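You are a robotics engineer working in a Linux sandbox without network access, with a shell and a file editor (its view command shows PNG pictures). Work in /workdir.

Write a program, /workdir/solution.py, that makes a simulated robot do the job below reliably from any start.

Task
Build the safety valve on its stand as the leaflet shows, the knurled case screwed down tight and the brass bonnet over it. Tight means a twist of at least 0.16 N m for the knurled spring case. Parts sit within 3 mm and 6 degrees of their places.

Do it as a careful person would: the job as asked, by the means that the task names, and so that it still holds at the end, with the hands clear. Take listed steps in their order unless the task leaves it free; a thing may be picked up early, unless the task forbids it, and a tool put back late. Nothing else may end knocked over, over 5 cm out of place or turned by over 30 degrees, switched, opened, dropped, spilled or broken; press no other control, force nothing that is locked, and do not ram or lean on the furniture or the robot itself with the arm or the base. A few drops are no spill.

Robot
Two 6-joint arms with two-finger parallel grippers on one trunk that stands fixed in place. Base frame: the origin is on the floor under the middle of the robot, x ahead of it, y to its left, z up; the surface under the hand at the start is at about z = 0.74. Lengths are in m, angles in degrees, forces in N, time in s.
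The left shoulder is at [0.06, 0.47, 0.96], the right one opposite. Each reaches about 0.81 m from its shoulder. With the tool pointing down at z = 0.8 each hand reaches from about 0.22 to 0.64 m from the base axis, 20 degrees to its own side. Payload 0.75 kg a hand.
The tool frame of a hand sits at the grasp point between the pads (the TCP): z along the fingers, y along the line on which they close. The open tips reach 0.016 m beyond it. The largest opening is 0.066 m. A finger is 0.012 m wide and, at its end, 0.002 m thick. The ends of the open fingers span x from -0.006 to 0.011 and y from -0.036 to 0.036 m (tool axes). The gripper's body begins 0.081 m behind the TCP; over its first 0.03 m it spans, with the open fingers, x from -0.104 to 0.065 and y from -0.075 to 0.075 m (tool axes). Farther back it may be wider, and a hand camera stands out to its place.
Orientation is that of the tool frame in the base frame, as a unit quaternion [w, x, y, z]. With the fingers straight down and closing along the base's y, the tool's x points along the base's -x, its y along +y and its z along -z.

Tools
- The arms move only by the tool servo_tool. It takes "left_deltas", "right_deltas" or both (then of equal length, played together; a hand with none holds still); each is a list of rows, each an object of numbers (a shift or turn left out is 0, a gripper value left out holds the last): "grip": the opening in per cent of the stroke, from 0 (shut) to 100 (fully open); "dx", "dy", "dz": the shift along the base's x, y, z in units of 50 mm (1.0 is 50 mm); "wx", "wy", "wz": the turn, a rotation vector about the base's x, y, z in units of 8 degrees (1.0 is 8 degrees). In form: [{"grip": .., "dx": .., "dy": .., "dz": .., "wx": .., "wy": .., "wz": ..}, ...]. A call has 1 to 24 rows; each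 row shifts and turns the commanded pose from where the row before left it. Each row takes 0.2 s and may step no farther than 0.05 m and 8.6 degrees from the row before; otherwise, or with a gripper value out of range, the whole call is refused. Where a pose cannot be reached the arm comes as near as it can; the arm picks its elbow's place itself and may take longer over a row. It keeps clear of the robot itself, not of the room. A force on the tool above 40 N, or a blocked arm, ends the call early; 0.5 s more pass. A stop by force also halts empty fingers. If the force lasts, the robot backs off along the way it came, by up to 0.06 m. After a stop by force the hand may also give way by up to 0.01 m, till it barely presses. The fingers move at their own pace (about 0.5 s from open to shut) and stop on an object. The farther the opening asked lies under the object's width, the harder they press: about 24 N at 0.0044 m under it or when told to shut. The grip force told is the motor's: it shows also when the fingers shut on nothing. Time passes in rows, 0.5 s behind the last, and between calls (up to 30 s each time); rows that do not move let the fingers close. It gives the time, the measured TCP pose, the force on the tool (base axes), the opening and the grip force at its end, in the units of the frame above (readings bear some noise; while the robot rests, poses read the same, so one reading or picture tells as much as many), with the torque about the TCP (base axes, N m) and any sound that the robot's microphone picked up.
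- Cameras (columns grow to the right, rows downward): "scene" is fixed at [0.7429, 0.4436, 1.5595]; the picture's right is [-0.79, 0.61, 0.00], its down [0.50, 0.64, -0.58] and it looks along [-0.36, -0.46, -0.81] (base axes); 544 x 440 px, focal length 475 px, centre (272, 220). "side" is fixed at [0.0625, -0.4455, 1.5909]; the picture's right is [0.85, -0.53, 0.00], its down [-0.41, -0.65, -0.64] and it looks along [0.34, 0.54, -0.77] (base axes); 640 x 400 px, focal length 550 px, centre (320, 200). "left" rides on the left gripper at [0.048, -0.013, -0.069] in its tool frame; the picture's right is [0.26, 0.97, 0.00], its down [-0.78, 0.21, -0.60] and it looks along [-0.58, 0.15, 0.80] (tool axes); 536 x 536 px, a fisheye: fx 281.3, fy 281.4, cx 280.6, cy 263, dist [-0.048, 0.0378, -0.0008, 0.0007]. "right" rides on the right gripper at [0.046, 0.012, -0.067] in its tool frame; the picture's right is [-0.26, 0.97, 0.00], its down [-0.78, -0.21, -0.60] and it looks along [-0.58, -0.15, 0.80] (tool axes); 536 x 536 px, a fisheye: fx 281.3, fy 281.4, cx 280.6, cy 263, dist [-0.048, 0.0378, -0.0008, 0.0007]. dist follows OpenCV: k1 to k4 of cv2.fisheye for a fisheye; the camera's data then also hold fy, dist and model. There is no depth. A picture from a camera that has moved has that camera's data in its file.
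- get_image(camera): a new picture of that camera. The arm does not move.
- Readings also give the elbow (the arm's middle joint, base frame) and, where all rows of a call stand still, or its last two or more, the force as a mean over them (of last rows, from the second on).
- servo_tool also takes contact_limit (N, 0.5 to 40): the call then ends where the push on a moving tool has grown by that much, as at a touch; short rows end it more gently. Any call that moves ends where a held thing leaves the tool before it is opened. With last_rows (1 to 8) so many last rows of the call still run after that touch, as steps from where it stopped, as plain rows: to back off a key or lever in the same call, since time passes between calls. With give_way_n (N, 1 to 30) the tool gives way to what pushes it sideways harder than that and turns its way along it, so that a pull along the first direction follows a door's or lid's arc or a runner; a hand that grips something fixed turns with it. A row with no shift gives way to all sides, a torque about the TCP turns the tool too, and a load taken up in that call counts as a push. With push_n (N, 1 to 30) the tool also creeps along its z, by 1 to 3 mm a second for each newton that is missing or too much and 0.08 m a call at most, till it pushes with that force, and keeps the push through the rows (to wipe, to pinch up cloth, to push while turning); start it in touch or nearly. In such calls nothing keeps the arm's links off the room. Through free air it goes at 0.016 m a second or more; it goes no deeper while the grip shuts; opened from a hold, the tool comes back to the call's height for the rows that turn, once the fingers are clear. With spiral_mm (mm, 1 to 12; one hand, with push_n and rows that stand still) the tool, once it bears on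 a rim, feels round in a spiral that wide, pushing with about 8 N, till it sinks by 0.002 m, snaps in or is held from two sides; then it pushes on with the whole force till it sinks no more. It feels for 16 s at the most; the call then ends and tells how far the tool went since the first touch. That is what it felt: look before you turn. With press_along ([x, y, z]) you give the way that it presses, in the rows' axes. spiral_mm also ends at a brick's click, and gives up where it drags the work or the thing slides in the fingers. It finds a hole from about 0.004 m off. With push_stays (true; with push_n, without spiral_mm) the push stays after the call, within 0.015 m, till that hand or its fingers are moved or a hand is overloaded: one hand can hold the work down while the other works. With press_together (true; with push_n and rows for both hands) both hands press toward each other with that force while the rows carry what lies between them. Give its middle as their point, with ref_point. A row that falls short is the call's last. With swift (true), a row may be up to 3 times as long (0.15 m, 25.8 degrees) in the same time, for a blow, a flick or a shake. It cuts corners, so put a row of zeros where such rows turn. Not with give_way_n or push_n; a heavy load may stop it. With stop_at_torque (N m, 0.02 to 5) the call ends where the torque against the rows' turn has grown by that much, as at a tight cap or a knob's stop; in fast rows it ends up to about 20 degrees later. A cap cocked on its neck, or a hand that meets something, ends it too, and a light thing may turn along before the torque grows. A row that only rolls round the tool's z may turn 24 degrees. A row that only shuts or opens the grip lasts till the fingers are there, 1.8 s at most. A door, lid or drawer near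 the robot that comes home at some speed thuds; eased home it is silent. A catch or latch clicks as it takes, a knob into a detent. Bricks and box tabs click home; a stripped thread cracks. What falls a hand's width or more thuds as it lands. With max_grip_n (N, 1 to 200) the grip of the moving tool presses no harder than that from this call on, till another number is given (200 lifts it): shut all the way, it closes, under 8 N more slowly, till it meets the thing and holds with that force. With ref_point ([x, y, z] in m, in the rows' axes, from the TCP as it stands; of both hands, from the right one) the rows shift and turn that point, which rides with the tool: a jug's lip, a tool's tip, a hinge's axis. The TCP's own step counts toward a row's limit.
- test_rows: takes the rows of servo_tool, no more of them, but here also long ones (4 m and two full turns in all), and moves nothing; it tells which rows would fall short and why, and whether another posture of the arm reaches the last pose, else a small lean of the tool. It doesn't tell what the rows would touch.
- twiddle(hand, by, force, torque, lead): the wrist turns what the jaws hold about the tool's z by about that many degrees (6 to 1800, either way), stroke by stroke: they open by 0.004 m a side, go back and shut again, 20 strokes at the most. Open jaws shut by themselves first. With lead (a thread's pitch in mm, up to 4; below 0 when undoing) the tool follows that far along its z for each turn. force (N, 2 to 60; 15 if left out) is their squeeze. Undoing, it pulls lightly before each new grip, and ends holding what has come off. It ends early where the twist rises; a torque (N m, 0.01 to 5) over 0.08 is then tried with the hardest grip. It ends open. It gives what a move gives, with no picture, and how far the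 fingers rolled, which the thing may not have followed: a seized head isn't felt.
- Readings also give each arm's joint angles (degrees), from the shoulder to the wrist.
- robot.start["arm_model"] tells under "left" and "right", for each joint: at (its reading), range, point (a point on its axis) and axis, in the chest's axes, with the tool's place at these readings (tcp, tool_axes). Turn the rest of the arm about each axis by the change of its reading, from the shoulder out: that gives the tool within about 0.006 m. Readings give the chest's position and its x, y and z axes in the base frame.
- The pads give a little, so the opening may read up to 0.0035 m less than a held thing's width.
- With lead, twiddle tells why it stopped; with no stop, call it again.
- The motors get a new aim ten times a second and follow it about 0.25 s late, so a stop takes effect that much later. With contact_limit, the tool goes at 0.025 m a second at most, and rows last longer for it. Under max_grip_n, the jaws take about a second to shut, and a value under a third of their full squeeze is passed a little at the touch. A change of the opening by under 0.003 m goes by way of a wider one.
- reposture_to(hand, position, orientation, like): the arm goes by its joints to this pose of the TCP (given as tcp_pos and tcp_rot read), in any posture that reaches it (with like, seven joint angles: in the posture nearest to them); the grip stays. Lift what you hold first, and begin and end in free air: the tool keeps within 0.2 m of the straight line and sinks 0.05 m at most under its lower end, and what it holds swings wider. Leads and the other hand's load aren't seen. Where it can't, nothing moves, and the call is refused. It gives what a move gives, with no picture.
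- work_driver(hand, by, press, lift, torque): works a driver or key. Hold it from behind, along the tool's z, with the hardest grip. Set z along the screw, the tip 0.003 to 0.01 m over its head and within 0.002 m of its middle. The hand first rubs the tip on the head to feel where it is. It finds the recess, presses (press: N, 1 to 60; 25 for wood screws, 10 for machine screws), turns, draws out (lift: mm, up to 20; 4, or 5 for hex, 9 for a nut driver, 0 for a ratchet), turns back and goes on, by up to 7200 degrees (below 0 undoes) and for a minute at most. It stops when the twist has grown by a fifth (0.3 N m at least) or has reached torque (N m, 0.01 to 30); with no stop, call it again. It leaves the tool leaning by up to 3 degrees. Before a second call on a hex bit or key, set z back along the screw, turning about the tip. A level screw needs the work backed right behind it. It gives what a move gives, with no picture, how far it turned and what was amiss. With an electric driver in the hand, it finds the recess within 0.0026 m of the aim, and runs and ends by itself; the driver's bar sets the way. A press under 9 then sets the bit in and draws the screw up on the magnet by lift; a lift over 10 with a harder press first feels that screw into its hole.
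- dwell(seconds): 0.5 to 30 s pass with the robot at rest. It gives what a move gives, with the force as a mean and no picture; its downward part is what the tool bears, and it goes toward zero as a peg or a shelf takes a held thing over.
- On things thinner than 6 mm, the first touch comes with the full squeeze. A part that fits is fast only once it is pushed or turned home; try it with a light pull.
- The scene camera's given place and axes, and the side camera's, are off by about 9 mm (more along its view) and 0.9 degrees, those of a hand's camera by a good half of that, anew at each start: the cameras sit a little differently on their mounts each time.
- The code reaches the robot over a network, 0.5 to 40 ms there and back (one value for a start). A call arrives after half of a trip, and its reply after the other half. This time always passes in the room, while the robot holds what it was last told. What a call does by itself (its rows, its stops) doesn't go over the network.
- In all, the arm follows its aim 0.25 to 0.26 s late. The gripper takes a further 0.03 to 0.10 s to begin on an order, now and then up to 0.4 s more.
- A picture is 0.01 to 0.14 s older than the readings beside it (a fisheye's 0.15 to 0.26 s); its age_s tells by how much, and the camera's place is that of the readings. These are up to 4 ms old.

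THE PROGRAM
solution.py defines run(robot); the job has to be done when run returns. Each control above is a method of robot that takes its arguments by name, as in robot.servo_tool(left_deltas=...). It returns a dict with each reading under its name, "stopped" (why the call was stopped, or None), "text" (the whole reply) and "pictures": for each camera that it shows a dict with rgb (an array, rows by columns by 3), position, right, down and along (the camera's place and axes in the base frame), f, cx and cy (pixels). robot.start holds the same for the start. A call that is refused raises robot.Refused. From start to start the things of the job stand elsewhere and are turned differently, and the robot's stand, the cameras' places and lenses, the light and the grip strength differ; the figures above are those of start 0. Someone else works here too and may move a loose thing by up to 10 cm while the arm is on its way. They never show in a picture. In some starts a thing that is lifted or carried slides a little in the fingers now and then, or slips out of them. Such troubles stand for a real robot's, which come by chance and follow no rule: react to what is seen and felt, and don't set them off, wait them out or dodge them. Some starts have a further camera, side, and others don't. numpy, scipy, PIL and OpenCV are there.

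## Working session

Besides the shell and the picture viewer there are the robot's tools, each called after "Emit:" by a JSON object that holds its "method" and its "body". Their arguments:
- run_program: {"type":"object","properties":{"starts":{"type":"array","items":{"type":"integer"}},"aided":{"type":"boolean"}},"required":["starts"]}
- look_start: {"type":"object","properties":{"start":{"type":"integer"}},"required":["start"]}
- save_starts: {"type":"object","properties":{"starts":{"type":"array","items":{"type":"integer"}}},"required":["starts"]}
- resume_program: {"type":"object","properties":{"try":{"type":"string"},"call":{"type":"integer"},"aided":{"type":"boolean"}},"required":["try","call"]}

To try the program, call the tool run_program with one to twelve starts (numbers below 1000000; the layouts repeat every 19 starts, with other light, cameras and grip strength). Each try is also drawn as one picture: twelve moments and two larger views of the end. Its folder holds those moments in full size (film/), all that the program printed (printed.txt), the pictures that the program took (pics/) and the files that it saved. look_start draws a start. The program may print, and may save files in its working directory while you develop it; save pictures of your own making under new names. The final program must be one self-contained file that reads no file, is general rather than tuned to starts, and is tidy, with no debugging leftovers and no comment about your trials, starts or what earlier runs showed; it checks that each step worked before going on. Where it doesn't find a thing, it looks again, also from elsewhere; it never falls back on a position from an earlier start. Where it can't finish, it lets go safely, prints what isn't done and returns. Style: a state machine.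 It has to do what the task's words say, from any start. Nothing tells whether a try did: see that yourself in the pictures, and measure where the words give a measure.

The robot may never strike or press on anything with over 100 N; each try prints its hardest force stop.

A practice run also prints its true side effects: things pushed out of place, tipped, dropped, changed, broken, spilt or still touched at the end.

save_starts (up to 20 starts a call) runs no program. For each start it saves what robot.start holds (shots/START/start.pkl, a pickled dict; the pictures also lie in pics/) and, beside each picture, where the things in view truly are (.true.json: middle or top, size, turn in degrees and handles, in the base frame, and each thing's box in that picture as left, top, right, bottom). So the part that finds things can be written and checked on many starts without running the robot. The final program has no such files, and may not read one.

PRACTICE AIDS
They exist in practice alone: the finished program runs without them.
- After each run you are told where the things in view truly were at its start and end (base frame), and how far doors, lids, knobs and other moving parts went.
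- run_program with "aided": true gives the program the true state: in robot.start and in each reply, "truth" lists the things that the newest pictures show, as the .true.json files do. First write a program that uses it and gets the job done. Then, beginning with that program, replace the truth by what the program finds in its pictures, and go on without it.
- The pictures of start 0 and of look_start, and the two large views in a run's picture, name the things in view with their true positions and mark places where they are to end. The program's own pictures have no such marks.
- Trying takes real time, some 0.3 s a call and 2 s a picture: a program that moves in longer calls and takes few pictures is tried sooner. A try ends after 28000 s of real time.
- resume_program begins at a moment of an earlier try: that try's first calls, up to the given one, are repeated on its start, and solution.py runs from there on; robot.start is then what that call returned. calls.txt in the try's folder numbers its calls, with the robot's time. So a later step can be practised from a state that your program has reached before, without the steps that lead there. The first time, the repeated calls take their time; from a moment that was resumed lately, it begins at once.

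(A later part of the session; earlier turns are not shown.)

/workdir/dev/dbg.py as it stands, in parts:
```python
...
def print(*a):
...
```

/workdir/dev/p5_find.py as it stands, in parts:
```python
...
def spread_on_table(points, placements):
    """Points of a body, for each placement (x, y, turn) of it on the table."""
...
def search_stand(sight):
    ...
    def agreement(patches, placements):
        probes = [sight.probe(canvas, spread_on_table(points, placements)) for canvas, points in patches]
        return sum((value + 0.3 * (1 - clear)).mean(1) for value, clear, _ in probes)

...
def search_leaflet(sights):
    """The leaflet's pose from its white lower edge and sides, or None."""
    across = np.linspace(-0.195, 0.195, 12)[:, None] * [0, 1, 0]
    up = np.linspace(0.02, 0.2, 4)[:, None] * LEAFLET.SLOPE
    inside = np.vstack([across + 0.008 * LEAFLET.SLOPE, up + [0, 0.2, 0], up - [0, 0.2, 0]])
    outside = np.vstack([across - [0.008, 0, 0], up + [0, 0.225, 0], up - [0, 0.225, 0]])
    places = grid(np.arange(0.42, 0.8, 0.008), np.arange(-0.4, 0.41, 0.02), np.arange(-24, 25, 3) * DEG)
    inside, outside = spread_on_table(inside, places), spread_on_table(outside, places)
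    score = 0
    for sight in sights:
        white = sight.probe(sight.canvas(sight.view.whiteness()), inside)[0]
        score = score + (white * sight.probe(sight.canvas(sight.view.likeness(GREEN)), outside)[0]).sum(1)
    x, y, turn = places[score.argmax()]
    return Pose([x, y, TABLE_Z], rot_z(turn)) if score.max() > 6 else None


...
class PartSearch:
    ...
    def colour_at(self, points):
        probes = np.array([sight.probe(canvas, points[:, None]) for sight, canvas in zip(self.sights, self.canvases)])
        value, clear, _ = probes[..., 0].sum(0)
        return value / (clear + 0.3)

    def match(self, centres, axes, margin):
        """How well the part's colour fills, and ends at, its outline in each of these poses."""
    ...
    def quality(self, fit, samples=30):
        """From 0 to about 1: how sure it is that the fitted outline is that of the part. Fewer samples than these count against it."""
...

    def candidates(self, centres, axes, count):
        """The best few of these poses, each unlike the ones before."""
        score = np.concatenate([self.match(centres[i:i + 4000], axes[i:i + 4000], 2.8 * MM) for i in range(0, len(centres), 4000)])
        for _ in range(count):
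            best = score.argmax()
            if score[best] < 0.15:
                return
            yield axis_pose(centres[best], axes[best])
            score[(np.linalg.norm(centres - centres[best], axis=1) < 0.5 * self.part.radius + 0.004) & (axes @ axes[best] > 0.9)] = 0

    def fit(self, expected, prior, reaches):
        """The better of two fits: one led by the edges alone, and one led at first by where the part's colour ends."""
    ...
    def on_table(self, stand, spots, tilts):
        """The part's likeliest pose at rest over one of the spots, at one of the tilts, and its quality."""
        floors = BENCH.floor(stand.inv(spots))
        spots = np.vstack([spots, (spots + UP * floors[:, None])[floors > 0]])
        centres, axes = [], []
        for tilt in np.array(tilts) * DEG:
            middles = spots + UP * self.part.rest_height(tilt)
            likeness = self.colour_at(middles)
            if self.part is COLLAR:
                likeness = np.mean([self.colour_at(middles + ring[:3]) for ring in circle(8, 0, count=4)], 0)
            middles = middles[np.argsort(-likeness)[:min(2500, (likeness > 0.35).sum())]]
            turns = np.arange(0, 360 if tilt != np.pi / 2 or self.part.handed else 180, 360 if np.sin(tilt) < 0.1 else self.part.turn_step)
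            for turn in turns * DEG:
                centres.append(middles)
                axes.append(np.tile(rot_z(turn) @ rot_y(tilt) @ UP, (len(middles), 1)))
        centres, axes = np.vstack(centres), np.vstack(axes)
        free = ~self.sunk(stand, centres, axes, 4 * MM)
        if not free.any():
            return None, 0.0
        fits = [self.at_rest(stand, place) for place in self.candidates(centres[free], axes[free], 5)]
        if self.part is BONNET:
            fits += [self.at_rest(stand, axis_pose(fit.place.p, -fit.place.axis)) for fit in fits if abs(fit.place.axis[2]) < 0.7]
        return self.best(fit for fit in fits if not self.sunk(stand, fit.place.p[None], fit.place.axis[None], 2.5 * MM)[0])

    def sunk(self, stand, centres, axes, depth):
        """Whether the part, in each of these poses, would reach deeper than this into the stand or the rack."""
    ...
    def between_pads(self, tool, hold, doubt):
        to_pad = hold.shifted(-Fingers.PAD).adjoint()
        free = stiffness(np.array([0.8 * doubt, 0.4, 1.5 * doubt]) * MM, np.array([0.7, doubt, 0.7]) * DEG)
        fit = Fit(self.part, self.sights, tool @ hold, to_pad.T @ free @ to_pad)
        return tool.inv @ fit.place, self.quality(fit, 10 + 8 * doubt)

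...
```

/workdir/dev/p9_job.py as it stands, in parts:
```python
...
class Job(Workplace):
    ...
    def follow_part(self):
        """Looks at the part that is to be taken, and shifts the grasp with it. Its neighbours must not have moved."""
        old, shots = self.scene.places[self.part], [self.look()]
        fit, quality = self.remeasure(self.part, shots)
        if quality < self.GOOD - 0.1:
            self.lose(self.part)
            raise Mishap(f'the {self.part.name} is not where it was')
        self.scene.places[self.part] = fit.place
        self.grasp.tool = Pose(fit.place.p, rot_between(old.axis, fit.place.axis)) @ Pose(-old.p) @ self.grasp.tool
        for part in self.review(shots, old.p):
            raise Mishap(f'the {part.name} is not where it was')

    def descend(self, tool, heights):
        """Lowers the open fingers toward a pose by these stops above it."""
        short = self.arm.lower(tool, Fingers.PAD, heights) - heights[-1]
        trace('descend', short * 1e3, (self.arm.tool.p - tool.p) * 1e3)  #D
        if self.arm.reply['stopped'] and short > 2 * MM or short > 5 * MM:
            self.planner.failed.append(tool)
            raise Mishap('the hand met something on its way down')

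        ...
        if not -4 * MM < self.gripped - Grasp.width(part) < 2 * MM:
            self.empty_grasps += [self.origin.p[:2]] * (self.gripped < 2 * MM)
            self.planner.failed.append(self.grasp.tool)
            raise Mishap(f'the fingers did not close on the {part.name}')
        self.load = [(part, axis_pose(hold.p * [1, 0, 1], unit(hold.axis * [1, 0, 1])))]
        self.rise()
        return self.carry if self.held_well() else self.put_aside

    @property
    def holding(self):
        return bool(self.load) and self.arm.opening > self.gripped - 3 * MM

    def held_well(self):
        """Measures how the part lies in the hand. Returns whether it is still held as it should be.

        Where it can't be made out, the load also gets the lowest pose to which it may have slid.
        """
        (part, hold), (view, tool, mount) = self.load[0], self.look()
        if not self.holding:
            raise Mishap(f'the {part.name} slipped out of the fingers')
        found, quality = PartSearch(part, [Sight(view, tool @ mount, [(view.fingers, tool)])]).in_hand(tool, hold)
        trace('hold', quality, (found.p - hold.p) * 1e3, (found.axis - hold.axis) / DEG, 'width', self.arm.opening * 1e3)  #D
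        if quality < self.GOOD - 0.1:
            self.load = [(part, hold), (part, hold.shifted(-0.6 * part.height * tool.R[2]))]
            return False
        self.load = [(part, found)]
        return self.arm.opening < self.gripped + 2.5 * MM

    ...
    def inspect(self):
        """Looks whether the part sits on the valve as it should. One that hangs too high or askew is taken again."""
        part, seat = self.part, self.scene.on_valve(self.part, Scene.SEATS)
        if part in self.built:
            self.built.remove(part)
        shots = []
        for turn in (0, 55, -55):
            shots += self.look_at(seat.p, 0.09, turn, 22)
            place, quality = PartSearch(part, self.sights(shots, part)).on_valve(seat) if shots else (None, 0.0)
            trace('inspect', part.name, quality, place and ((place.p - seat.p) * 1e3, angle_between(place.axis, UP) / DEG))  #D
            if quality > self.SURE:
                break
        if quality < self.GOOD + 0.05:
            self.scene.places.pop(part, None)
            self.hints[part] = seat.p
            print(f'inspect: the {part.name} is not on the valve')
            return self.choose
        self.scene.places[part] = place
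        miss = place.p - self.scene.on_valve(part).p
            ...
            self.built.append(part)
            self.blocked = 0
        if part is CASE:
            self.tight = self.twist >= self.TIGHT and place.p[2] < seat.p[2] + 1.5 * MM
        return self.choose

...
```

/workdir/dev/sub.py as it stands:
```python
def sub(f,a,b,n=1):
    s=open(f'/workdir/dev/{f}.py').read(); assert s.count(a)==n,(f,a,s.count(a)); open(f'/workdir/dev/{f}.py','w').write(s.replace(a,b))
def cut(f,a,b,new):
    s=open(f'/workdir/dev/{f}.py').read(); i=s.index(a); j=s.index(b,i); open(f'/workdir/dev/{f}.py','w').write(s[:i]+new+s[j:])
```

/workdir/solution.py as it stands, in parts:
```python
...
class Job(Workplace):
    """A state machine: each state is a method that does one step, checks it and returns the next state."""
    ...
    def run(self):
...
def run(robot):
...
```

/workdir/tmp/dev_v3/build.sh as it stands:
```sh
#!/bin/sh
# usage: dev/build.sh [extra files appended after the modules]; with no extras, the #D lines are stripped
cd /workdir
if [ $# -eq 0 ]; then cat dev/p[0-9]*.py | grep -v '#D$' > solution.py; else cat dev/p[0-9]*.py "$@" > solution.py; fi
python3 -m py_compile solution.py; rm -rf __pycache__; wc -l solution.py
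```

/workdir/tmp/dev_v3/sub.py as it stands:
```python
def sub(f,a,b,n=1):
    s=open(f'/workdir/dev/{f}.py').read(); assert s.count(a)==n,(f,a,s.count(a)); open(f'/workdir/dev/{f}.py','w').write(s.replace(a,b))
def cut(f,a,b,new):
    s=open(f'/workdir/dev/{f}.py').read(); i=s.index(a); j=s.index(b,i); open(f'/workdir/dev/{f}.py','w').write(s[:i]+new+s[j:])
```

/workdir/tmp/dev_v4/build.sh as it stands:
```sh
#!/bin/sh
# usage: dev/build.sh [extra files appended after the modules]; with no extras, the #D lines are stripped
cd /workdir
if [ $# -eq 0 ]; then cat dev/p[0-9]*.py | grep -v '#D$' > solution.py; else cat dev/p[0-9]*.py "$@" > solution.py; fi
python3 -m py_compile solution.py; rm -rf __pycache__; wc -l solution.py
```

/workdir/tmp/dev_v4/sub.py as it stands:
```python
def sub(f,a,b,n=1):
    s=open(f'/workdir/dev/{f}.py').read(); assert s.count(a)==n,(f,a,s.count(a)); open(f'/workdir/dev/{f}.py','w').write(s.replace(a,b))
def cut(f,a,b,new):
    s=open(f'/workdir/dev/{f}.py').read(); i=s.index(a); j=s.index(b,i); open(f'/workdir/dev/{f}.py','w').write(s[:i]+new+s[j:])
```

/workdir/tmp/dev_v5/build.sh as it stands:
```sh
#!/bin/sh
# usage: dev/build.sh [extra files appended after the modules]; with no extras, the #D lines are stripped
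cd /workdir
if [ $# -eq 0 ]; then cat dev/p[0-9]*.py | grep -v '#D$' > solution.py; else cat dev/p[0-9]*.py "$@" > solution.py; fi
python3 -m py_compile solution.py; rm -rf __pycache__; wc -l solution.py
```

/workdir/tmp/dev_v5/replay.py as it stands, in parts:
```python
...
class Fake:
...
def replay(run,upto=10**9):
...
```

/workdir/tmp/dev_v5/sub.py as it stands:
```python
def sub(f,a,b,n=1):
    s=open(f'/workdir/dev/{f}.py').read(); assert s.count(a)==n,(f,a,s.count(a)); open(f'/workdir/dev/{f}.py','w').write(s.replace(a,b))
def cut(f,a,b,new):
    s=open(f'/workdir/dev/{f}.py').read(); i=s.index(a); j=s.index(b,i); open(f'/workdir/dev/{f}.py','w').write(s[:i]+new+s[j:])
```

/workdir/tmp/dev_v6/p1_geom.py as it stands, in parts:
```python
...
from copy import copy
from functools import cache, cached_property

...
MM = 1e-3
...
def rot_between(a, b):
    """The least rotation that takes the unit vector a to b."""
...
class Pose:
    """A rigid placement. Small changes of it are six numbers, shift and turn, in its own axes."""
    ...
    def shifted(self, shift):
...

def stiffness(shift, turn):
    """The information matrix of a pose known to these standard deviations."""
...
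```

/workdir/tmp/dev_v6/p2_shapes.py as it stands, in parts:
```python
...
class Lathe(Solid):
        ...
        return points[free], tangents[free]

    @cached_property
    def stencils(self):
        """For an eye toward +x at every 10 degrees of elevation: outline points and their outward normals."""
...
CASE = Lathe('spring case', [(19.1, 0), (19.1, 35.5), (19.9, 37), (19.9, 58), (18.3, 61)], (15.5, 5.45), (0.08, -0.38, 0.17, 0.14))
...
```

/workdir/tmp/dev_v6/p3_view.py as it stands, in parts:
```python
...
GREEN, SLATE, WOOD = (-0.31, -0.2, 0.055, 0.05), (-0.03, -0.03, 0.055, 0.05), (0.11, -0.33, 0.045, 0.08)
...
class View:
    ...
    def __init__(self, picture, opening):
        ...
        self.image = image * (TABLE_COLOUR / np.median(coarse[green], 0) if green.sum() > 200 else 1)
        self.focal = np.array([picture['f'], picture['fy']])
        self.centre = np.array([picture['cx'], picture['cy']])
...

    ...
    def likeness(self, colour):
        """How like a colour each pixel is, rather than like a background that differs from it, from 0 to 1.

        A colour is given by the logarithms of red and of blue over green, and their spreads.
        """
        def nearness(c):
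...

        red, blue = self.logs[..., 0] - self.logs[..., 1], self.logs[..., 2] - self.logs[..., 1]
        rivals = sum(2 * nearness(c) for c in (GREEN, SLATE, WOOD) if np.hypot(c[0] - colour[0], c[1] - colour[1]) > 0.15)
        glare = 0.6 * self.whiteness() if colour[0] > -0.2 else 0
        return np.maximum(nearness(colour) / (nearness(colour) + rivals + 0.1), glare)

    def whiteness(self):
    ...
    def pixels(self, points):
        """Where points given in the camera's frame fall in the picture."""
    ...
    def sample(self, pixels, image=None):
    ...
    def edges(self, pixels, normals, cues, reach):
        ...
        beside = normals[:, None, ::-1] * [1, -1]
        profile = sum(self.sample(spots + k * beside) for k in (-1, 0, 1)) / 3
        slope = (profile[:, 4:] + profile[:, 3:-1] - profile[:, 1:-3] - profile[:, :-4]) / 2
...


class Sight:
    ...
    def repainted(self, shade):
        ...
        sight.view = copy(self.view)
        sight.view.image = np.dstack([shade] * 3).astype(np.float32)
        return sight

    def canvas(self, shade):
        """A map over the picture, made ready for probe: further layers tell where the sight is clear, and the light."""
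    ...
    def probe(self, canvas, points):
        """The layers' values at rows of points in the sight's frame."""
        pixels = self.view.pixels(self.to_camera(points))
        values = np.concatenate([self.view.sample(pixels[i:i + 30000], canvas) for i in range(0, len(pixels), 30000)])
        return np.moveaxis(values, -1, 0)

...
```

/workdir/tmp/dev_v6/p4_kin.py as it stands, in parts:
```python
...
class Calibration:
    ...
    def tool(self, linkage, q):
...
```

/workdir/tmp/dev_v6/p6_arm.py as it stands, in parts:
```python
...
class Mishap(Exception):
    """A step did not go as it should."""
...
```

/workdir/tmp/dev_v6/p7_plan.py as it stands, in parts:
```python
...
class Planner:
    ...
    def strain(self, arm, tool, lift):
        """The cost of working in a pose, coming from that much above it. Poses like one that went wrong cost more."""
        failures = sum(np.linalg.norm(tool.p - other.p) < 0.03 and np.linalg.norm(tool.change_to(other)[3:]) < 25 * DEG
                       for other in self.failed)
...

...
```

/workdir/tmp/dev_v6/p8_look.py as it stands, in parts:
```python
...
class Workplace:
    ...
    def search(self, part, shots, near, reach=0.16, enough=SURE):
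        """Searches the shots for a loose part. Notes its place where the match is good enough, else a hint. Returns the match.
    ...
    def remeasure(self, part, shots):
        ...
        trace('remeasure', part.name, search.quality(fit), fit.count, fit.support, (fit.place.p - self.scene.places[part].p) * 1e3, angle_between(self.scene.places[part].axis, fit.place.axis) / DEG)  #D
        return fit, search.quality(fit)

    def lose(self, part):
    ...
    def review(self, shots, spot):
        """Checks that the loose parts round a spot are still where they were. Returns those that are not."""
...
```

View /workdir/tmp/b.png

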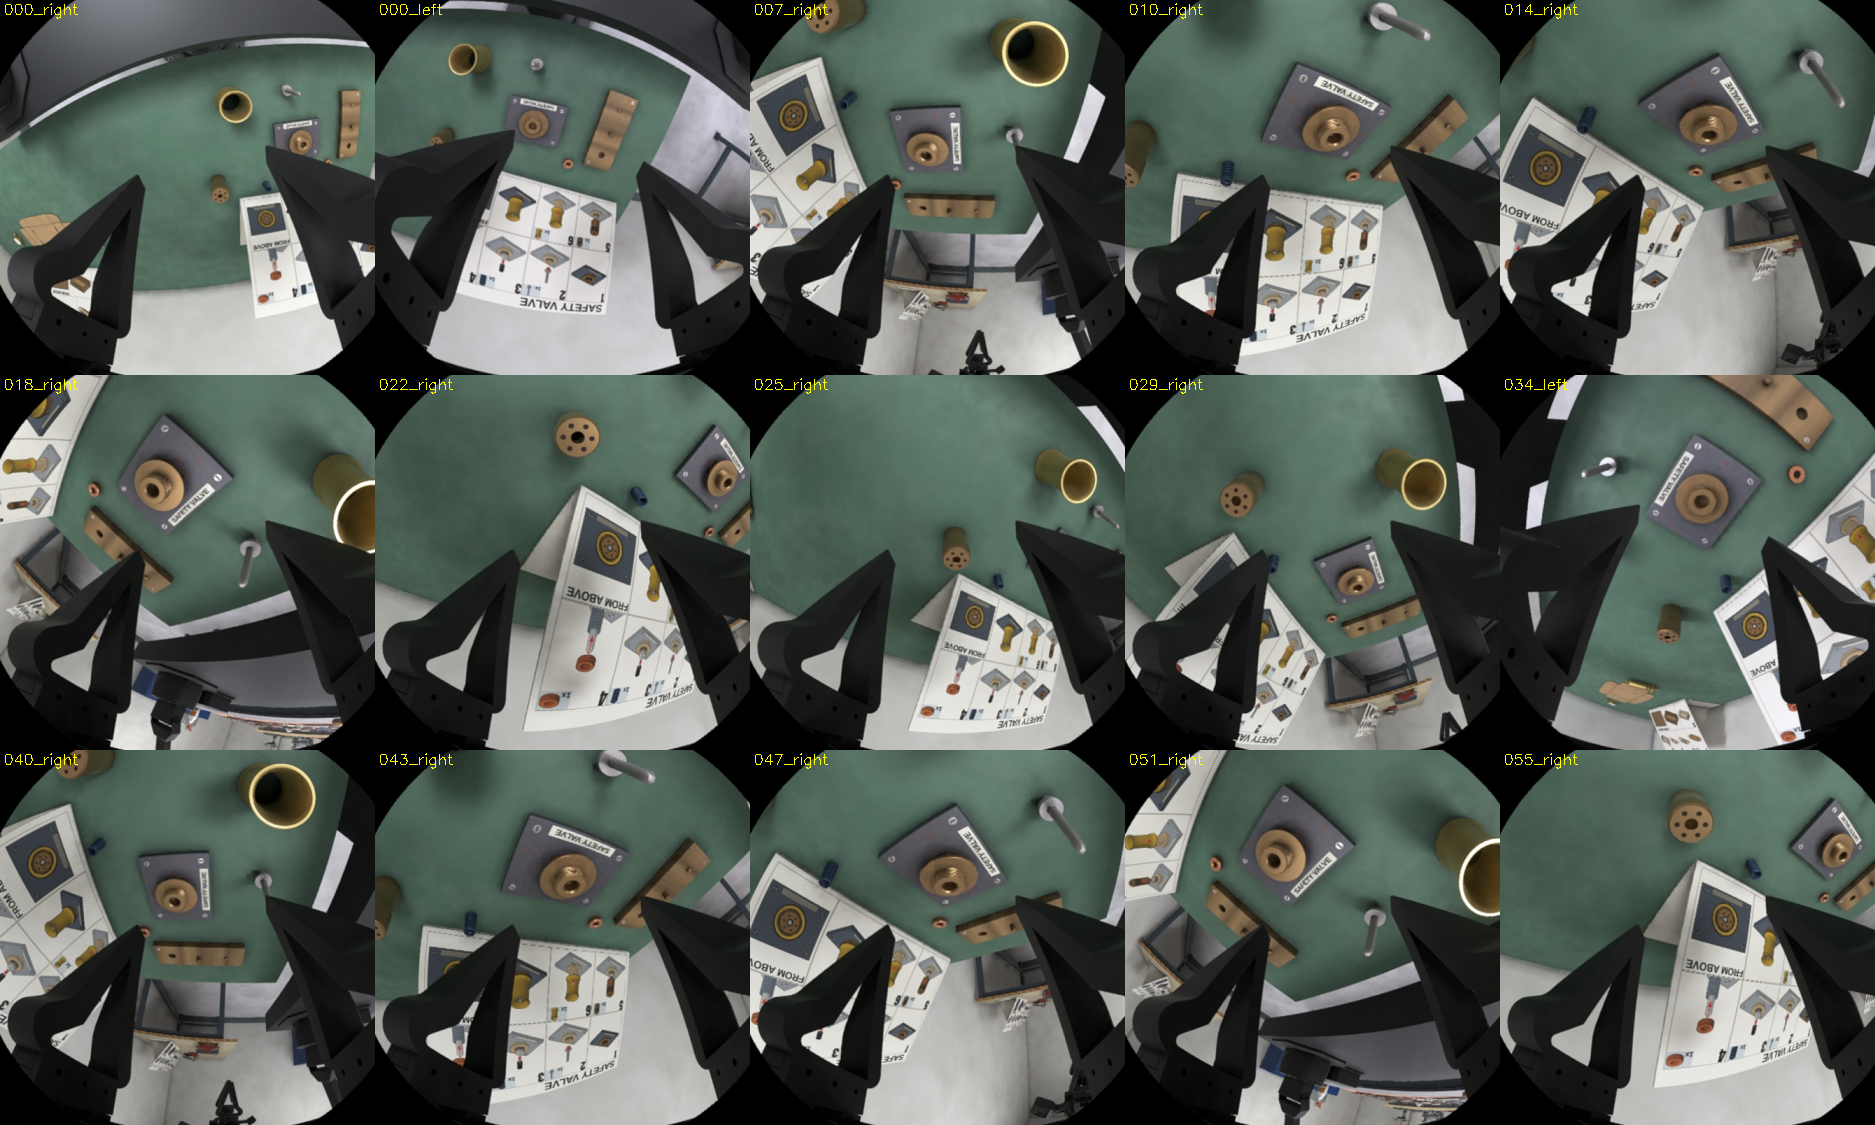

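```bash
cd /workdir; cat > tmp/e.py <<'EOF'
exec(open('/workdir/dev/sub.py').read())
sub('p3_view',"""        self.focal = np.array""","""        self.burnt = np.clip((image.max(-1) - 0.8) / 0.08, 0, 1)
        self.focal = np.array""")
sub('p3_view',"glare = 0.6 * self.whiteness() if colour[0] > -0.2 else 0","glare = 0.6 * np.maximum(self.whiteness(), self.burnt * (colour[1] < -0.3)) if colour[0] > -0.2 else 0")
sub('p3_view',"""        A colour is given by the logarithms of red and of blue over green, and their spreads.
""","""        A colour is given by the logarithms of red and of blue over green, and their spreads. Glare may be any metal.
""")
sub('p5_find',"""    def candidates(self""",'''    def presence(self, fit, samples=30):
        """The quality of a fit made where the part was expected. There a good outline will do without the colour."""
        return max(self.quality(fit, samples), (fit.support - 0.25) * min(1, fit.count / samples))

    def candidates(self''')
sub('p5_find',"return tool.inv @ fit.place, self.quality(fit, 10 + 8 * doubt)","return tool.inv @ fit.place, self.presence(fit, 10 + 8 * doubt)")
sub('p8_look',"        return fit, search.quality(fit)","        return fit, search.presence(fit)")
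sub('p7_plan',"failures = sum(np.linalg.norm(tool.p - other.p) < 0.03","failures = sum(np.linalg.norm((tool.p - other.p)[:2]) < 0.03")
cut('p9_job',"        if quality < self.GOOD - 0.1:\n            self.lose(self.part)","    def descend",'''        if quality < self.GOOD - 0.1:
            self.lose(self.part)
            gone = [self.part]
        else:
            self.scene.places[self.part] = fit.place
            self.grasp.tool = Pose(fit.place.p, rot_between(old.axis, fit.place.axis)) @ Pose(-old.p) @ self.grasp.tool
            gone = self.review(shots, old.p)
        if gone:
            self.planner.failed.append(self.grasp.tool)
            raise Mishap(f'the {gone[0].name} is not where it was')

''')
sub('p9_job',"""            self.load = [(part, hold), (part, hold.shifted(-0.6 * part.height * tool.R[2]))]
""","""            self.load = [(part, hold), (part, hold.shifted(-0.6 * part.height * tool.R[2]))]
            self.planner.failed.append(tool)
""")
sub('p9_job',"""            self.blocked = 0
        if part is CASE""","""            self.blocked, self.planner.failed = 0, []
        if part is CASE""")
EOF
python3 tmp/e.py; python3 tmp/c51.py | grep right; dev/build.sh
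```

```text
175_right 0.61766541566332 [ 289.97 -117.06  744.59] 0.8544013052546858 59 0.3472107655973835 0.5933146626497665
178_right 0.6404635829995869 [ 290.73 -117.06  744.57] 0.7982710650015582 59 0.5805351697092119 0.7982710650015582
181_right 0.6366390301935426 [ 290.89 -117.45  744.57] 0.8832312955466746 59 0.42364521940951383 0.7483534319824402
185_right 0.6178542591627542 [ 290.37 -117.22  744.6 ] 0.8448836795005901 59 0.4062817057667345 0.6865215649639494
188_right 0.6436511657533298 [ 290.44 -116.94  744.57] 0.8621397674279943 59 0.7030984656433484 0.9452382330713427
191_right 0.6808625203261685 [ 290.36 -117.11  744.58] 0.8648289053419813 59 0.3900182206451437 0.6745980616479339
1852 solution.py
```

Emit:
{"method": "run_program", "body": {"starts": [51,62,63,64,65,66,67,68,69,70,71,72]}}

```text
start 51: the program ran to its end; ended at 506 s after 302 calls; force stops 0; side effects: none; picture: runs/029_start51/film.png
truly, at the start (base frame, m): valve spindle middle [0.327, -0.207, 0.776], turned 105.0 degrees; valve spring middle [0.49, 0.07, 0.748], turned -75.0 degrees; spring collar middle [0.292, -0.111, 0.744], turned -115.0 degrees; brass bonnet middle [0.539, -0.237, 0.778], turned 125.0 degrees; knurled spring case middle [0.404, -0.241, 0.77], turned 138.0 degrees
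truly, at the end (base frame, m): valve spindle middle [0.405, -0.125, 0.8], turned 128.0 degrees; valve spring middle [0.405, -0.125, 0.796], turned 37.0 degrees; spring collar middle [0.405, -0.125, 0.816], turned -123.0 degrees; brass bonnet middle [0.404, -0.125, 0.802], turned 141.0 degrees; knurled spring case middle [0.405, -0.125, 0.795], turned 154.0 degrees
approach: the spring case is not where it was
The valve is built; the case holds 0.26 N m.

start 62: the program ran to its end; ended at 487 s after 294 calls; force stops 0; side effects: none; picture: runs/029_start62/film.png
truly, at the start (base frame, m): valve spindle middle [0.534, 0.104, 0.776], turned -70.0 degrees; valve spring middle [0.424, -0.023, 0.765], turned 126.0 degrees; spring collar middle [0.313, 0.11, 0.744], turned -164.0 degrees; brass bonnet middle [0.42, -0.132, 0.778], turned 168.0 degrees; knurled spring case middle [0.546, -0.051, 0.77], turned 114.0 degrees; safety valve leaflet middle [0.704, -0.102, 0.873], turned -90.0 degrees
truly, at the end (base frame, m): valve spindle middle [0.405, 0.025, 0.8], turned -85.0 degrees; valve spring middle [0.406, 0.025, 0.796], turned 103.0 degrees; spring collar middle [0.406, 0.024, 0.816], turned -153.0 degrees; brass bonnet middle [0.405, 0.026, 0.802], turned -164.0 degrees; knurled spring case middle [0.405, 0.025, 0.795], turned 144.0 degrees; steam whistle middle [0.575, -0.615, 0.754], turned -82.0 degrees
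The valve is built; the case holds 0.24 N m.

start 63: the program did not end by itself; ended at 61 s after 39 calls; force stops 0; side effects: none; picture: runs/029_start63/film.png
truly, at the start (base frame, m): valve spindle middle [0.263, -0.119, 0.776], turned -167.0 degrees; valve spring middle [0.341, 0.141, 0.755], turned -130.0 degrees; spring collar middle [0.437, 0.079, 0.758], turned -135.0 degrees; brass bonnet middle [0.54, -0.148, 0.778], turned 154.0 degrees; knurled spring case middle [0.456, -0.174, 0.77], turned -68.0 degrees; safety valve leaflet middle [0.747, -0.085, 0.873], turned -96.0 degrees
truly, at the end (base frame, m): valve spindle middle [0.263, -0.119, 0.776], turned -167.0 degrees; valve spring middle [0.341, 0.141, 0.755], turned -130.0 degrees; spring collar middle [0.437, 0.079, 0.758], turned -135.0 degrees; brass bonnet middle [0.54, -0.148, 0.778], turned 154.0 degrees; knurled spring case middle [0.456, -0.174, 0.77], turned -68.0 degrees

start 64: the program ran to its end; ended at 495 s after 311 calls; force stops 0; side effects: none; picture: runs/029_start64/film.png
truly, at the start (base frame, m): valve spindle middle [0.357, 0.11, 0.776], turned 43.0 degrees; valve spring middle [0.564, 0.125, 0.755], turned -3.0 degrees; spring collar middle [0.301, 0.181, 0.744], turned -155.0 degrees; brass bonnet middle [0.576, -0.104, 0.778], turned 64.0 degrees; knurled spring case middle [0.442, -0.069, 0.77], turned 111.0 degrees; safety valve leaflet middle [0.732, 0.059, 0.873], turned -91.0 degrees
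truly, at the end (base frame, m): valve spindle middle [0.455, 0.075, 0.8], turned 50.0 degrees; valve spring middle [0.456, 0.074, 0.796], turned -48.0 degrees; spring collar middle [0.456, 0.075, 0.816], turned -169.0 degrees; brass bonnet middle [0.456, 0.076, 0.802], turned 80.0 degrees; knurled spring case middle [0.455, 0.075, 0.795], turned 145.0 degrees; steam whistle middle [0.625, -0.565, 0.754], turned -82.0 degrees
truly, parts that move: card box left front ear turns from 90 (shut) to 0 (open) degrees: 0 at the start, 0 to 0 on the way, 0 at the end
approach: the spring is not where it was
insert: the spring case did not go home
The valve is built; the case holds 0.25 N m.

start 65: the program ran to its end; ended at 492 s after 287 calls; force stops 0; side effects: none; picture: runs/029_start65/film.png
truly, at the start (base frame, m): valve spindle middle [0.31, -0.182, 0.776], turned 18.0 degrees; valve spring middle [0.305, 0.138, 0.755], turned 5.0 degrees; spring collar middle [0.325, 0.18, 0.744], turned 84.0 degrees; brass bonnet middle [0.515, -0.032, 0.778], turned 94.0 degrees; knurled spring case middle [0.473, -0.191, 0.77], turned 166.0 degrees
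truly, at the end (base frame, m): valve spindle middle [0.405, -0.075, 0.8], turned 25.0 degrees; valve spring middle [0.406, -0.076, 0.796], turned 51.0 degrees; spring collar middle [0.405, -0.076, 0.816], turned 15.0 degrees; brass bonnet middle [0.405, -0.074, 0.802], turned 93.0 degrees; knurled spring case middle [0.405, -0.075, 0.795], turned -179.0 degrees
The valve is built; the case holds 0.27 N m.

start 66: the program ran to its end; ended at 538 s after 333 calls; force stops 0; side effects: none; picture: runs/029_start66/film.png
truly, at the start (base frame, m): valve spindle middle [0.253, 0.062, 0.776], turned -161.0 degrees; valve spring middle [0.338, 0.006, 0.755], turned -29.0 degrees; spring collar middle [0.489, 0.031, 0.744], turned 3.0 degrees; brass bonnet middle [0.43, -0.26, 0.778], turned -18.0 degrees; knurled spring case middle [0.514, -0.033, 0.77], turned 104.0 degrees; safety valve leaflet middle [0.756, -0.153, 0.873], turned -80.0 degrees
truly, at the end (base frame, m): valve spindle middle [0.405, -0.075, 0.8], turned 142.0 degrees; valve spring middle [0.405, -0.075, 0.796], turned -59.0 degrees; spring collar middle [0.405, -0.075, 0.816], turned -10.0 degrees; brass bonnet middle [0.405, -0.075, 0.802], turned -12.0 degrees; knurled spring case middle [0.405, -0.075, 0.795], turned 91.0 degrees
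take: the right arm was stopped: stopped in row 10 (right hand): the held thing left the tool; the commanded pose is now the measured one
The valve is built; the case holds 0.23 N m.

start 67: the program ran to its end; ended at 509 s after 319 calls; force stops 0; side effects: none; picture: runs/029_start67/film.png
truly, at the start (base frame, m): valve spindle middle [0.549, 0.041, 0.776], turned -126.0 degrees; valve spring middle [0.368, -0.139, 0.755], turned 158.0 degrees; spring collar middle [0.515, 0.14, 0.744], turned 35.0 degrees; brass bonnet middle [0.485, -0.146, 0.778], turned 7.0 degrees; knurled spring case middle [0.365, -0.221, 0.77], turned 146.0 degrees; safety valve leaflet middle [0.711, -0.031, 0.873], turned -90.0 degrees
truly, at the end (base frame, m): valve spindle middle [0.405, -0.025, 0.8], turned -137.0 degrees; valve spring middle [0.405, -0.024, 0.796], turned 149.0 degrees; spring collar middle [0.405, -0.025, 0.816], turned 5.0 degrees; brass bonnet middle [0.405, -0.025, 0.802], turned 20.0 degrees; knurled spring case middle [0.405, -0.025, 0.795], turned 148.0 degrees; steam whistle middle [0.575, -0.665, 0.754], turned -82.0 degrees
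insert: the spindle did not go home
The valve is built; the case holds 0.27 N m.

start 68: the program ran to its end; ended at 534 s after 316 calls; force stops 0; side effects: none; picture: runs/029_start68/film.png
truly, at the start (base frame, m): valve spindle middle [0.409, -0.167, 0.776], turned 33.0 degrees; valve spring middle [0.286, -0.027, 0.755], turned -154.0 degrees; spring collar middle [0.503, 0.187, 0.744], turned 124.0 degrees; brass bonnet middle [0.517, -0.177, 0.778], turned -143.0 degrees; knurled spring case middle [0.49, -0.015, 0.77], turned -40.0 degrees; safety valve leaflet middle [0.71, 0.021, 0.873], turned -88.0 degrees
truly, at the end (base frame, m): valve spindle middle [0.355, -0.025, 0.8], turned 46.0 degrees; valve spring middle [0.355, -0.026, 0.796], turned 87.0 degrees; spring collar middle [0.355, -0.026, 0.816], turned 95.0 degrees; brass bonnet middle [0.355, -0.026, 0.802], turned -115.0 degrees; knurled spring case middle [0.355, -0.025, 0.795], turned -19.0 degrees; steam whistle middle [0.525, -0.665, 0.754], turned -82.0 degrees
approach: the spring is not where it was
The valve is built; the case holds 0.24 N m.

start 69: the program ran to its end; ended at 550 s after 333 calls; force stops 0; side effects: none; picture: runs/029_start69/film.png
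truly, at the start (base frame, m): valve spindle middle [0.256, 0.106, 0.749], turned -42.0 degrees; valve spring middle [0.337, -0.027, 0.748], turned 91.0 degrees; spring collar middle [0.484, 0.18, 0.751], turned -5.0 degrees; brass bonnet middle [0.537, -0.17, 0.778], turned -56.0 degrees; knurled spring case middle [0.441, -0.114, 0.77], turned 44.0 degrees
truly, at the end (base frame, m): valve spindle middle [0.22, 0.111, 0.749], turned 156.0 degrees; valve spring middle [0.337, -0.027, 0.748], turned 91.0 degrees; spring collar middle [0.484, 0.18, 0.751], turned -5.0 degrees; brass bonnet middle [0.537, -0.17, 0.778], turned -56.0 degrees; knurled spring case middle [0.441, -0.114, 0.77], turned 44.0 degrees; steam whistle middle [0.575, -0.615, 0.754], turned -82.0 degrees; card box left front ear middle [0.491, -0.763, 0.741], turned to 0.0 degrees (shut 90.0, open 0.0)
truly, parts that move: card box left front ear turns from 90 (shut) to 0 (open) degrees: 0 at the start, 0 to 0 on the way, 0 at the end
take: the left arm was stopped: stopped in row 10 (left hand): the held thing left the tool; the commanded pose is now the measured one
shove: there is no way to take the spindle
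shove: there is no way to take the spindle
shove: there is no way to take the spindle
shove: there is no way to take the spindle
shove: there is no way to take the spindle
shove: there is no way to take the spindle
shove: there is no way to take the spindle
shove: there is no way to take the spindle
shove: there is no way to take the spindle
shove: there is no way to take the spindle
shove: there is no way to take the spindle
shove: there is no way to take the spindle
shove: there is no way to take the spindle
shove: there is no way to take the spindle
shove: there is no way to take the spindle
shove: there is no way to take the spindle
shove: there is no way to take the spindle
shove: there is no way to take the spindle
shove: there is no way to take the spindle
shove: there is no way to take the spindle
shove: there is no way to take the spindle
shove: there is no way to take the spindle
shove: there is no way to take the spindle
shove: there is no way to take the spindle
shove: there is no way to take the spindle
Not done: the spindle is not fitted; the spring is not fitted; the collar is not fitted; the spring case is not fitted; the bonnet is not fitted; the spring case is not tight

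start 70: the program ran to its end; ended at 501 s after 291 calls; force stops 0; side effects: none; picture: runs/029_start70/film.png
truly, at the start (base frame, m): valve spindle middle [0.327, -0.207, 0.776], turned 105.0 degrees; valve spring middle [0.49, 0.07, 0.748], turned -75.0 degrees; spring collar middle [0.292, -0.111, 0.744], turned -115.0 degrees; brass bonnet middle [0.539, -0.237, 0.778], turned 125.0 degrees; knurled spring case middle [0.404, -0.241, 0.77], turned 138.0 degrees
truly, at the end (base frame, m): valve spindle middle [0.405, -0.125, 0.8], turned 106.0 degrees; valve spring middle [0.405, -0.125, 0.796], turned 37.0 degrees; spring collar middle [0.406, -0.125, 0.816], turned -133.0 degrees; brass bonnet middle [0.405, -0.125, 0.802], turned 137.0 degrees; knurled spring case middle [0.405, -0.125, 0.795], turned 153.0 degrees
The valve is built; the case holds 0.24 N m.

start 71: the program ran to its end; ended at 501 s after 319 calls; force stops 0; side effects: none; picture: runs/029_start71/film.png
truly, at the start (base frame, m): valve spindle middle [0.407, -0.126, 0.776], turned -24.0 degrees; valve spring middle [0.252, 0.211, 0.755], turned 97.0 degrees; spring collar middle [0.477, 0.057, 0.744], turned 120.0 degrees; brass bonnet middle [0.487, -0.047, 0.778], turned -93.0 degrees; knurled spring case middle [0.344, -0.154, 0.77], turned -123.0 degrees; safety valve leaflet middle [0.704, 0.004, 0.873], turned -79.0 degrees
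truly, at the end (base frame, m): valve spindle middle [0.355, -0.025, 0.8], turned -20.0 degrees; valve spring middle [0.354, -0.025, 0.796], turned 179.0 degrees; spring collar middle [0.355, -0.025, 0.816], turned 106.0 degrees; brass bonnet middle [0.355, -0.025, 0.802], turned -75.0 degrees; knurled spring case middle [0.355, -0.025, 0.795], turned -120.0 degrees; steam whistle middle [0.525, -0.665, 0.754], turned -82.0 degrees
approach: the spring case is not where it was
The valve is built; the case holds 0.26 N m.

start 72: the program ran to its end; ended at 555 s after 342 calls; force stops 0; side effects: none; picture: runs/029_start72/film.png
truly, at the start (base frame, m): valve spindle middle [0.227, 0.011, 0.776], turned -6.0 degrees; valve spring middle [0.397, 0.279, 0.755], turned 33.0 degrees; spring collar middle [0.42, -0.03, 0.754], turned -113.0 degrees; brass bonnet middle [0.484, -0.096, 0.778], turned -77.0 degrees; knurled spring case middle [0.274, -0.104, 0.77], turned -107.0 degrees; safety valve leaflet middle [0.741, -0.03, 0.873], turned -83.0 degrees
truly, at the end (base frame, m): valve spindle middle [0.405, 0.025, 0.8], turned 102.0 degrees; valve spring middle [0.406, 0.025, 0.796], turned -3.0 degrees; spring collar middle [0.405, 0.025, 0.816], turned -102.0 degrees; brass bonnet middle [0.406, 0.026, 0.802], turned -64.0 degrees; knurled spring case middle [0.405, 0.025, 0.795], turned -126.0 degrees; steam whistle middle [0.575, -0.615, 0.754], turned -82.0 degrees
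approach: the spring case is not where it was
insert: the spring case did not go home
insert: the spring case did not go home
The valve is built; the case holds 0.24 N m.
```

```bash
cd /workdir; ls -la runs/029_start63 runs/029_start63/pics; cat runs/029_start63/printed.txt; tail -8 runs/029_start63/calls.txt; free -m; df -h /workdir | tail -1
```

```text
runs/029_start63:
total 1192
drwxr-xr-x  4 agent agent    4096 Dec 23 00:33 .
drwxr-xr-x 88 agent agent    4096 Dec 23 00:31 ..
-rw-r--r--  1 agent agent     736 Jan  1  1970 calls.txt
drwxr-xr-x  2 agent agent    4096 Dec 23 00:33 film
-rw-r--r--  1 agent agent 1101417 Jan  1  1970 film.png
drwxr-xr-x  2 agent agent    4096 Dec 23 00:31 pics
-rw-r--r--  1 agent agent       0 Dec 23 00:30 printed.txt
-rw-r--r--  1 agent agent   94956 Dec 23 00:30 solution.py

runs/029_start63/pics:
total 5508
drwxr-xr-x 2 agent agent   4096 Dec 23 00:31 .
drwxr-xr-x 4 agent agent   4096 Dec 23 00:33 ..
-rw-r--r-- 1 agent agent    273 Jan  1  1970 000_left.json
-rw-r--r-- 1 agent agent 341032 Jan  1  1970 000_left.png
-rw-r--r-- 1 agent agent    276 Jan  1  1970 000_right.json
-rw-r--r-- 1 agent agent 346800 Jan  1  1970 000_right.png
-rw-r--r-- 1 agent agent    199 Jan  1  1970 000_scene.json
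-rw-r--r-- 1 agent agent 310267 Jan  1  1970 000_scene.png
-rw-r--r-- 1 agent agent    198 Jan  1  1970 000_side.json
-rw-r--r-- 1 agent agent 347403 Jan  1  1970 000_side.png
-rw-r--r-- 1 agent agent    273 Jan  1  1970 007_right.json
-rw-r--r-- 1 agent agent 361397 Jan  1  1970 007_right.png
-rw-r--r-- 1 agent agent    273 Jan  1  1970 010_right.json
-rw-r--r-- 1 agent agent 345901 Jan  1  1970 010_right.png
-rw-r--r-- 1 agent agent    272 Jan  1  1970 014_right.json
-rw-r--r-- 1 agent agent 357441 Jan  1  1970 014_right.png
-rw-r--r-- 1 agent agent    277 Jan  1  1970 018_right.json
-rw-r--r-- 1 agent agent 358791 Jan  1  1970 018_right.png
-rw-r--r-- 1 agent agent    274 Jan  1  1970 022_right.json
-rw-r--r-- 1 agent agent 351494 Jan  1  1970 022_right.png
-rw-r--r-- 1 agent agent    275 Jan  1  1970 025_right.json
-rw-r--r-- 1 agent agent 334180 Jan  1  1970 025_right.png
-rw-r--r-- 1 agent agent    273 Jan  1  1970 030_left.json
-rw-r--r-- 1 agent agent 340936 Jan  1  1970 030_left.png
-rw-r--r-- 1 agent agent    275 Jan  1  1970 034_left.json
-rw-r--r-- 1 agent agent 349991 Jan  1  1970 034_left.png
-rw-r--r-- 1 agent agent    276 Jan  1  1970 037_left.json
-rw-r--r-- 1 agent agent 345503 Jan  1  1970 037_left.png
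-rw-r--r-- 1 agent agent    278 Jan  1  1970 041_left.json
-rw-r--r-- 1 agent agent 341547 Jan  1  1970 041_left.png
-rw-r--r-- 1 agent agent    274 Jan  1  1970 045_left.json
-rw-r--r-- 1 agent agent 353835 Jan  1  1970 045_left.png
-rw-r--r-- 1 agent agent    274 Jan  1  1970 048_left.json
-rw-r--r-- 1 agent agent 345631 Jan  1  1970 048_left.png
32 51.9 s dwell
33 51.9 s get_image
34 57.0 s servo_tool
35 58.0 s dwell
36 58.1 s get_image
37 60.3 s servo_tool
38 61.3 s dwell
39 61.4 s get_image
               total        used        free      shared  buff/cache   available
Mem:            3984         346        3586          13         275        3638
Swap:              0           0           0
/dev/vda        252G  6.2G   75G   8% /
```

View /workdir/runs/029_start69/film.png

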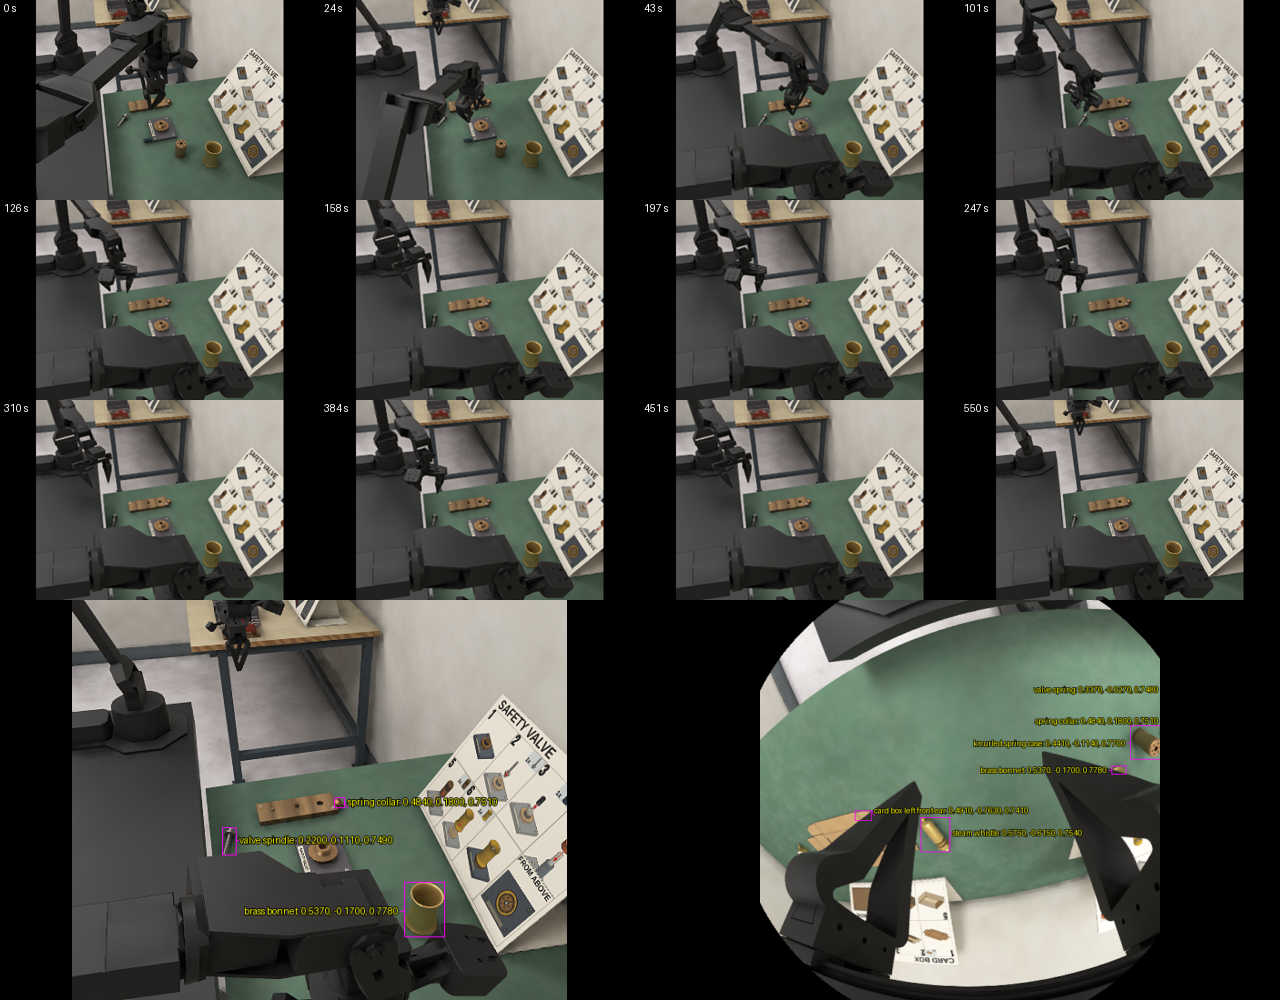

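```bash
cd /workdir; cat > tmp/mem.py <<'EOF'
exec(open('/workdir/dev/replay.py').read())
import tracemalloc,resource
trace=lambda *a:None
fake=Fake(sys.argv[1]); 
base=resource.getrusage(0).ru_maxrss/1024; print('base rss with log',base)
tracemalloc.start()
peaks={}
def watch(owner,name):
    f=owner[name] if isinstance(owner,dict) else getattr(owner,name)
    def g(*a,**k):
        c0=tracemalloc.get_traced_memory()[0]; tracemalloc.reset_peak(); t=time.process_time()
        r=f(*a,**k); c,p=tracemalloc.get_traced_memory()
        o=peaks.get(name,(0,0,0)); peaks[name]=(max(o[0],(p-c0)>>20),max(o[1],p>>20),round(max(o[2],time.process_time()-t),1)); return r
    if isinstance(owner,dict): owner[name]=g
    else: setattr(owner,name,g)
for n in('search_stand','search_leaflet','search_bare_table','find_mount'): watch(globals(),n)
for n in('on_table','in_hand','on_valve'): watch(PartSearch,n)
watch(Job,'plan')
job=Job(fake)
try: job.run()
except End as e: print('replay ended',e)
print(peaks,'rss',resource.getrusage(0).ru_maxrss/1024)
EOF
python3 tmp/mem.py 027_start4; python3 -c "
import resource;exec(open('solution.py').read());print(resource.getrusage(0).ru_maxrss/1024)"
```

```text
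base rss with log 143.29296875
replay ended 45 dwell
{'find_mount': (28, 32, 0.1), 'search_stand': (82, 87, 0.5), 'search_leaflet': (141, 193, 3.1), 'search_bare_table': (9, 115, 0.1), 'on_table': (90, 288, 11.8), 'plan': (1, 1, 1.2)} rss 459.91796875
89.27734375
```

```bash
cd /workdir; cat > tmp/e.py <<'EOF'
exec(open('/workdir/dev/sub.py').read())
sub('p1_geom',"def stiffness(",'''def in_batches(function, size, *arrays):
    """Applies a function to a few rows of the arrays at a time, which spares memory."""
    return np.concatenate([function(*(array[i:i + size] for array in arrays)) for i in range(0, len(arrays[0]), size)])


def stiffness(''')
cut('p3_view',"        pixels = self.view.pixels(self.to_camera(points))\n        values","        return np.moveaxis(values","""        values = in_batches(lambda rows: self.view.sample(self.view.pixels(self.to_camera(rows)), canvas), 20000 // points.shape[1], points)
""")
sub('p3_view',"""    @cached_property
    def logs(self):""","""    @property
    def logs(self):""")
sub('p3_view',"""        red, blue = self.logs[..., 0] - self.logs[..., 1], self.logs[..., 2] - self.logs[..., 1]
""","""        logs = self.logs
        red, blue = logs[..., 0] - logs[..., 1], logs[..., 2] - logs[..., 1]
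""")
sub('p3_view',"sight.view.image = np.dstack([shade] * 3).astype(np.float32)","sight.view.image = shade.astype(np.float32)")
sub('p3_view',"profile = sum(self.sample(spots + k * beside) for k in (-1, 0, 1)) / 3","profile = np.atleast_3d(sum(self.sample(spots + k * beside) for k in (-1, 0, 1))) / np.full(3, 3)")
sub('p5_find',"""        probes = [sight.probe(canvas, spread_on_table(points, placements)) for canvas, points in patches]
""","""        probes = (sight.probe(canvas, spread_on_table(points, placements)) for canvas, points in patches)
""")
sub('p5_find',"""        probes = np.array([sight.probe(canvas, points[:, None]) for sight, canvas in zip(self.sights, self.canvases)])
        value, clear, _ = probes[..., 0].sum(0)
""","""        value, clear, _ = sum(sight.probe(canvas, points[:, None])[..., 0] for sight, canvas in zip(self.sights, self.canvases))
""")
sub('p5_find',"score = np.concatenate([self.match(centres[i:i + 4000], axes[i:i + 4000], 2.8 * MM) for i in range(0, len(centres), 4000)])","score = in_batches(partial(self.match, margin=2.8 * MM), 2000, centres, axes)")
sub('p5_find',"""        free = ~self.sunk(stand, centres, axes, 4 * MM)
        if not free.any():
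            return None, 0.0
""","""        if not len(centres):
            return None, 0.0
        free = ~in_batches(partial(self.sunk, stand, depth=4 * MM), 5000, centres, axes)
        if not free.any():
            return None, 0.0
""")
sub('p1_geom',"import cache, cached_property","import cache, cached_property, partial")
cut('p5_find',"    inside, outside = spread_on_table(inside, places)","    x, y, turn = places[score.argmax()]","""    score = 0
    for sight in sights:
        white, green = sight.canvas(sight.view.whiteness()), sight.canvas(sight.view.likeness(GREEN))
        score = score + in_batches(lambda rows: (sight.probe(white, spread_on_table(inside, rows))[0]
                                                 * sight.probe(green, spread_on_table(outside, rows))[0]).sum(1), 1000, places)
""")
EOF
python3 tmp/e.py; python3 tmp/mem.py 027_start4; python3 tmp/c51.py | grep right
```

```text
base rss with log 143.25390625
replay ended 45 dwell
{'find_mount': (28, 32, 0.1), 'search_stand': (41, 45, 0.4), 'search_leaflet': (34, 87, 3.1), 'search_bare_table': (12, 78, 0.1), 'on_table': (25, 158, 12.3), 'plan': (1, 1, 1.4)} rss 313.7109375
175_right 0.6172738364851282 [ 290.   -117.07  744.59] 0.8532431617406783 59 0.347318896495987 0.5926949467570387
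178_right 0.640463624183892 [ 290.73 -117.04  744.57] 0.798172062528982 59 0.580613524616347 0.798172062528982
181_right 0.6366389563115509 [ 290.9  -117.42  744.57] 0.8839870140684007 59 0.42427700185651607 0.7501107200180699
185_right 0.6178416113757763 [ 290.37 -117.2   744.6 ] 0.8438972403923449 59 0.40702081439544063 0.6869674841011143
188_right 0.6434406675316827 [ 290.44 -116.91  744.57] 0.862507545780066 59 0.703185402805148 0.945692948585214
191_right 0.6808253970554161 [ 290.36 -117.09  744.58] 0.8637912906677241 59 0.39005535851691364 0.6738528431303734Traceback (most recent call last):
  File "/workdir/tmp/c51.py", line 15, in <module>
    tile(ims,6)
    ~~~~^^^^^^^
  File "<string>", line 19, in tile
ValueError: could not broadcast input array from shape (300,300) into shape (300,300,3)
```

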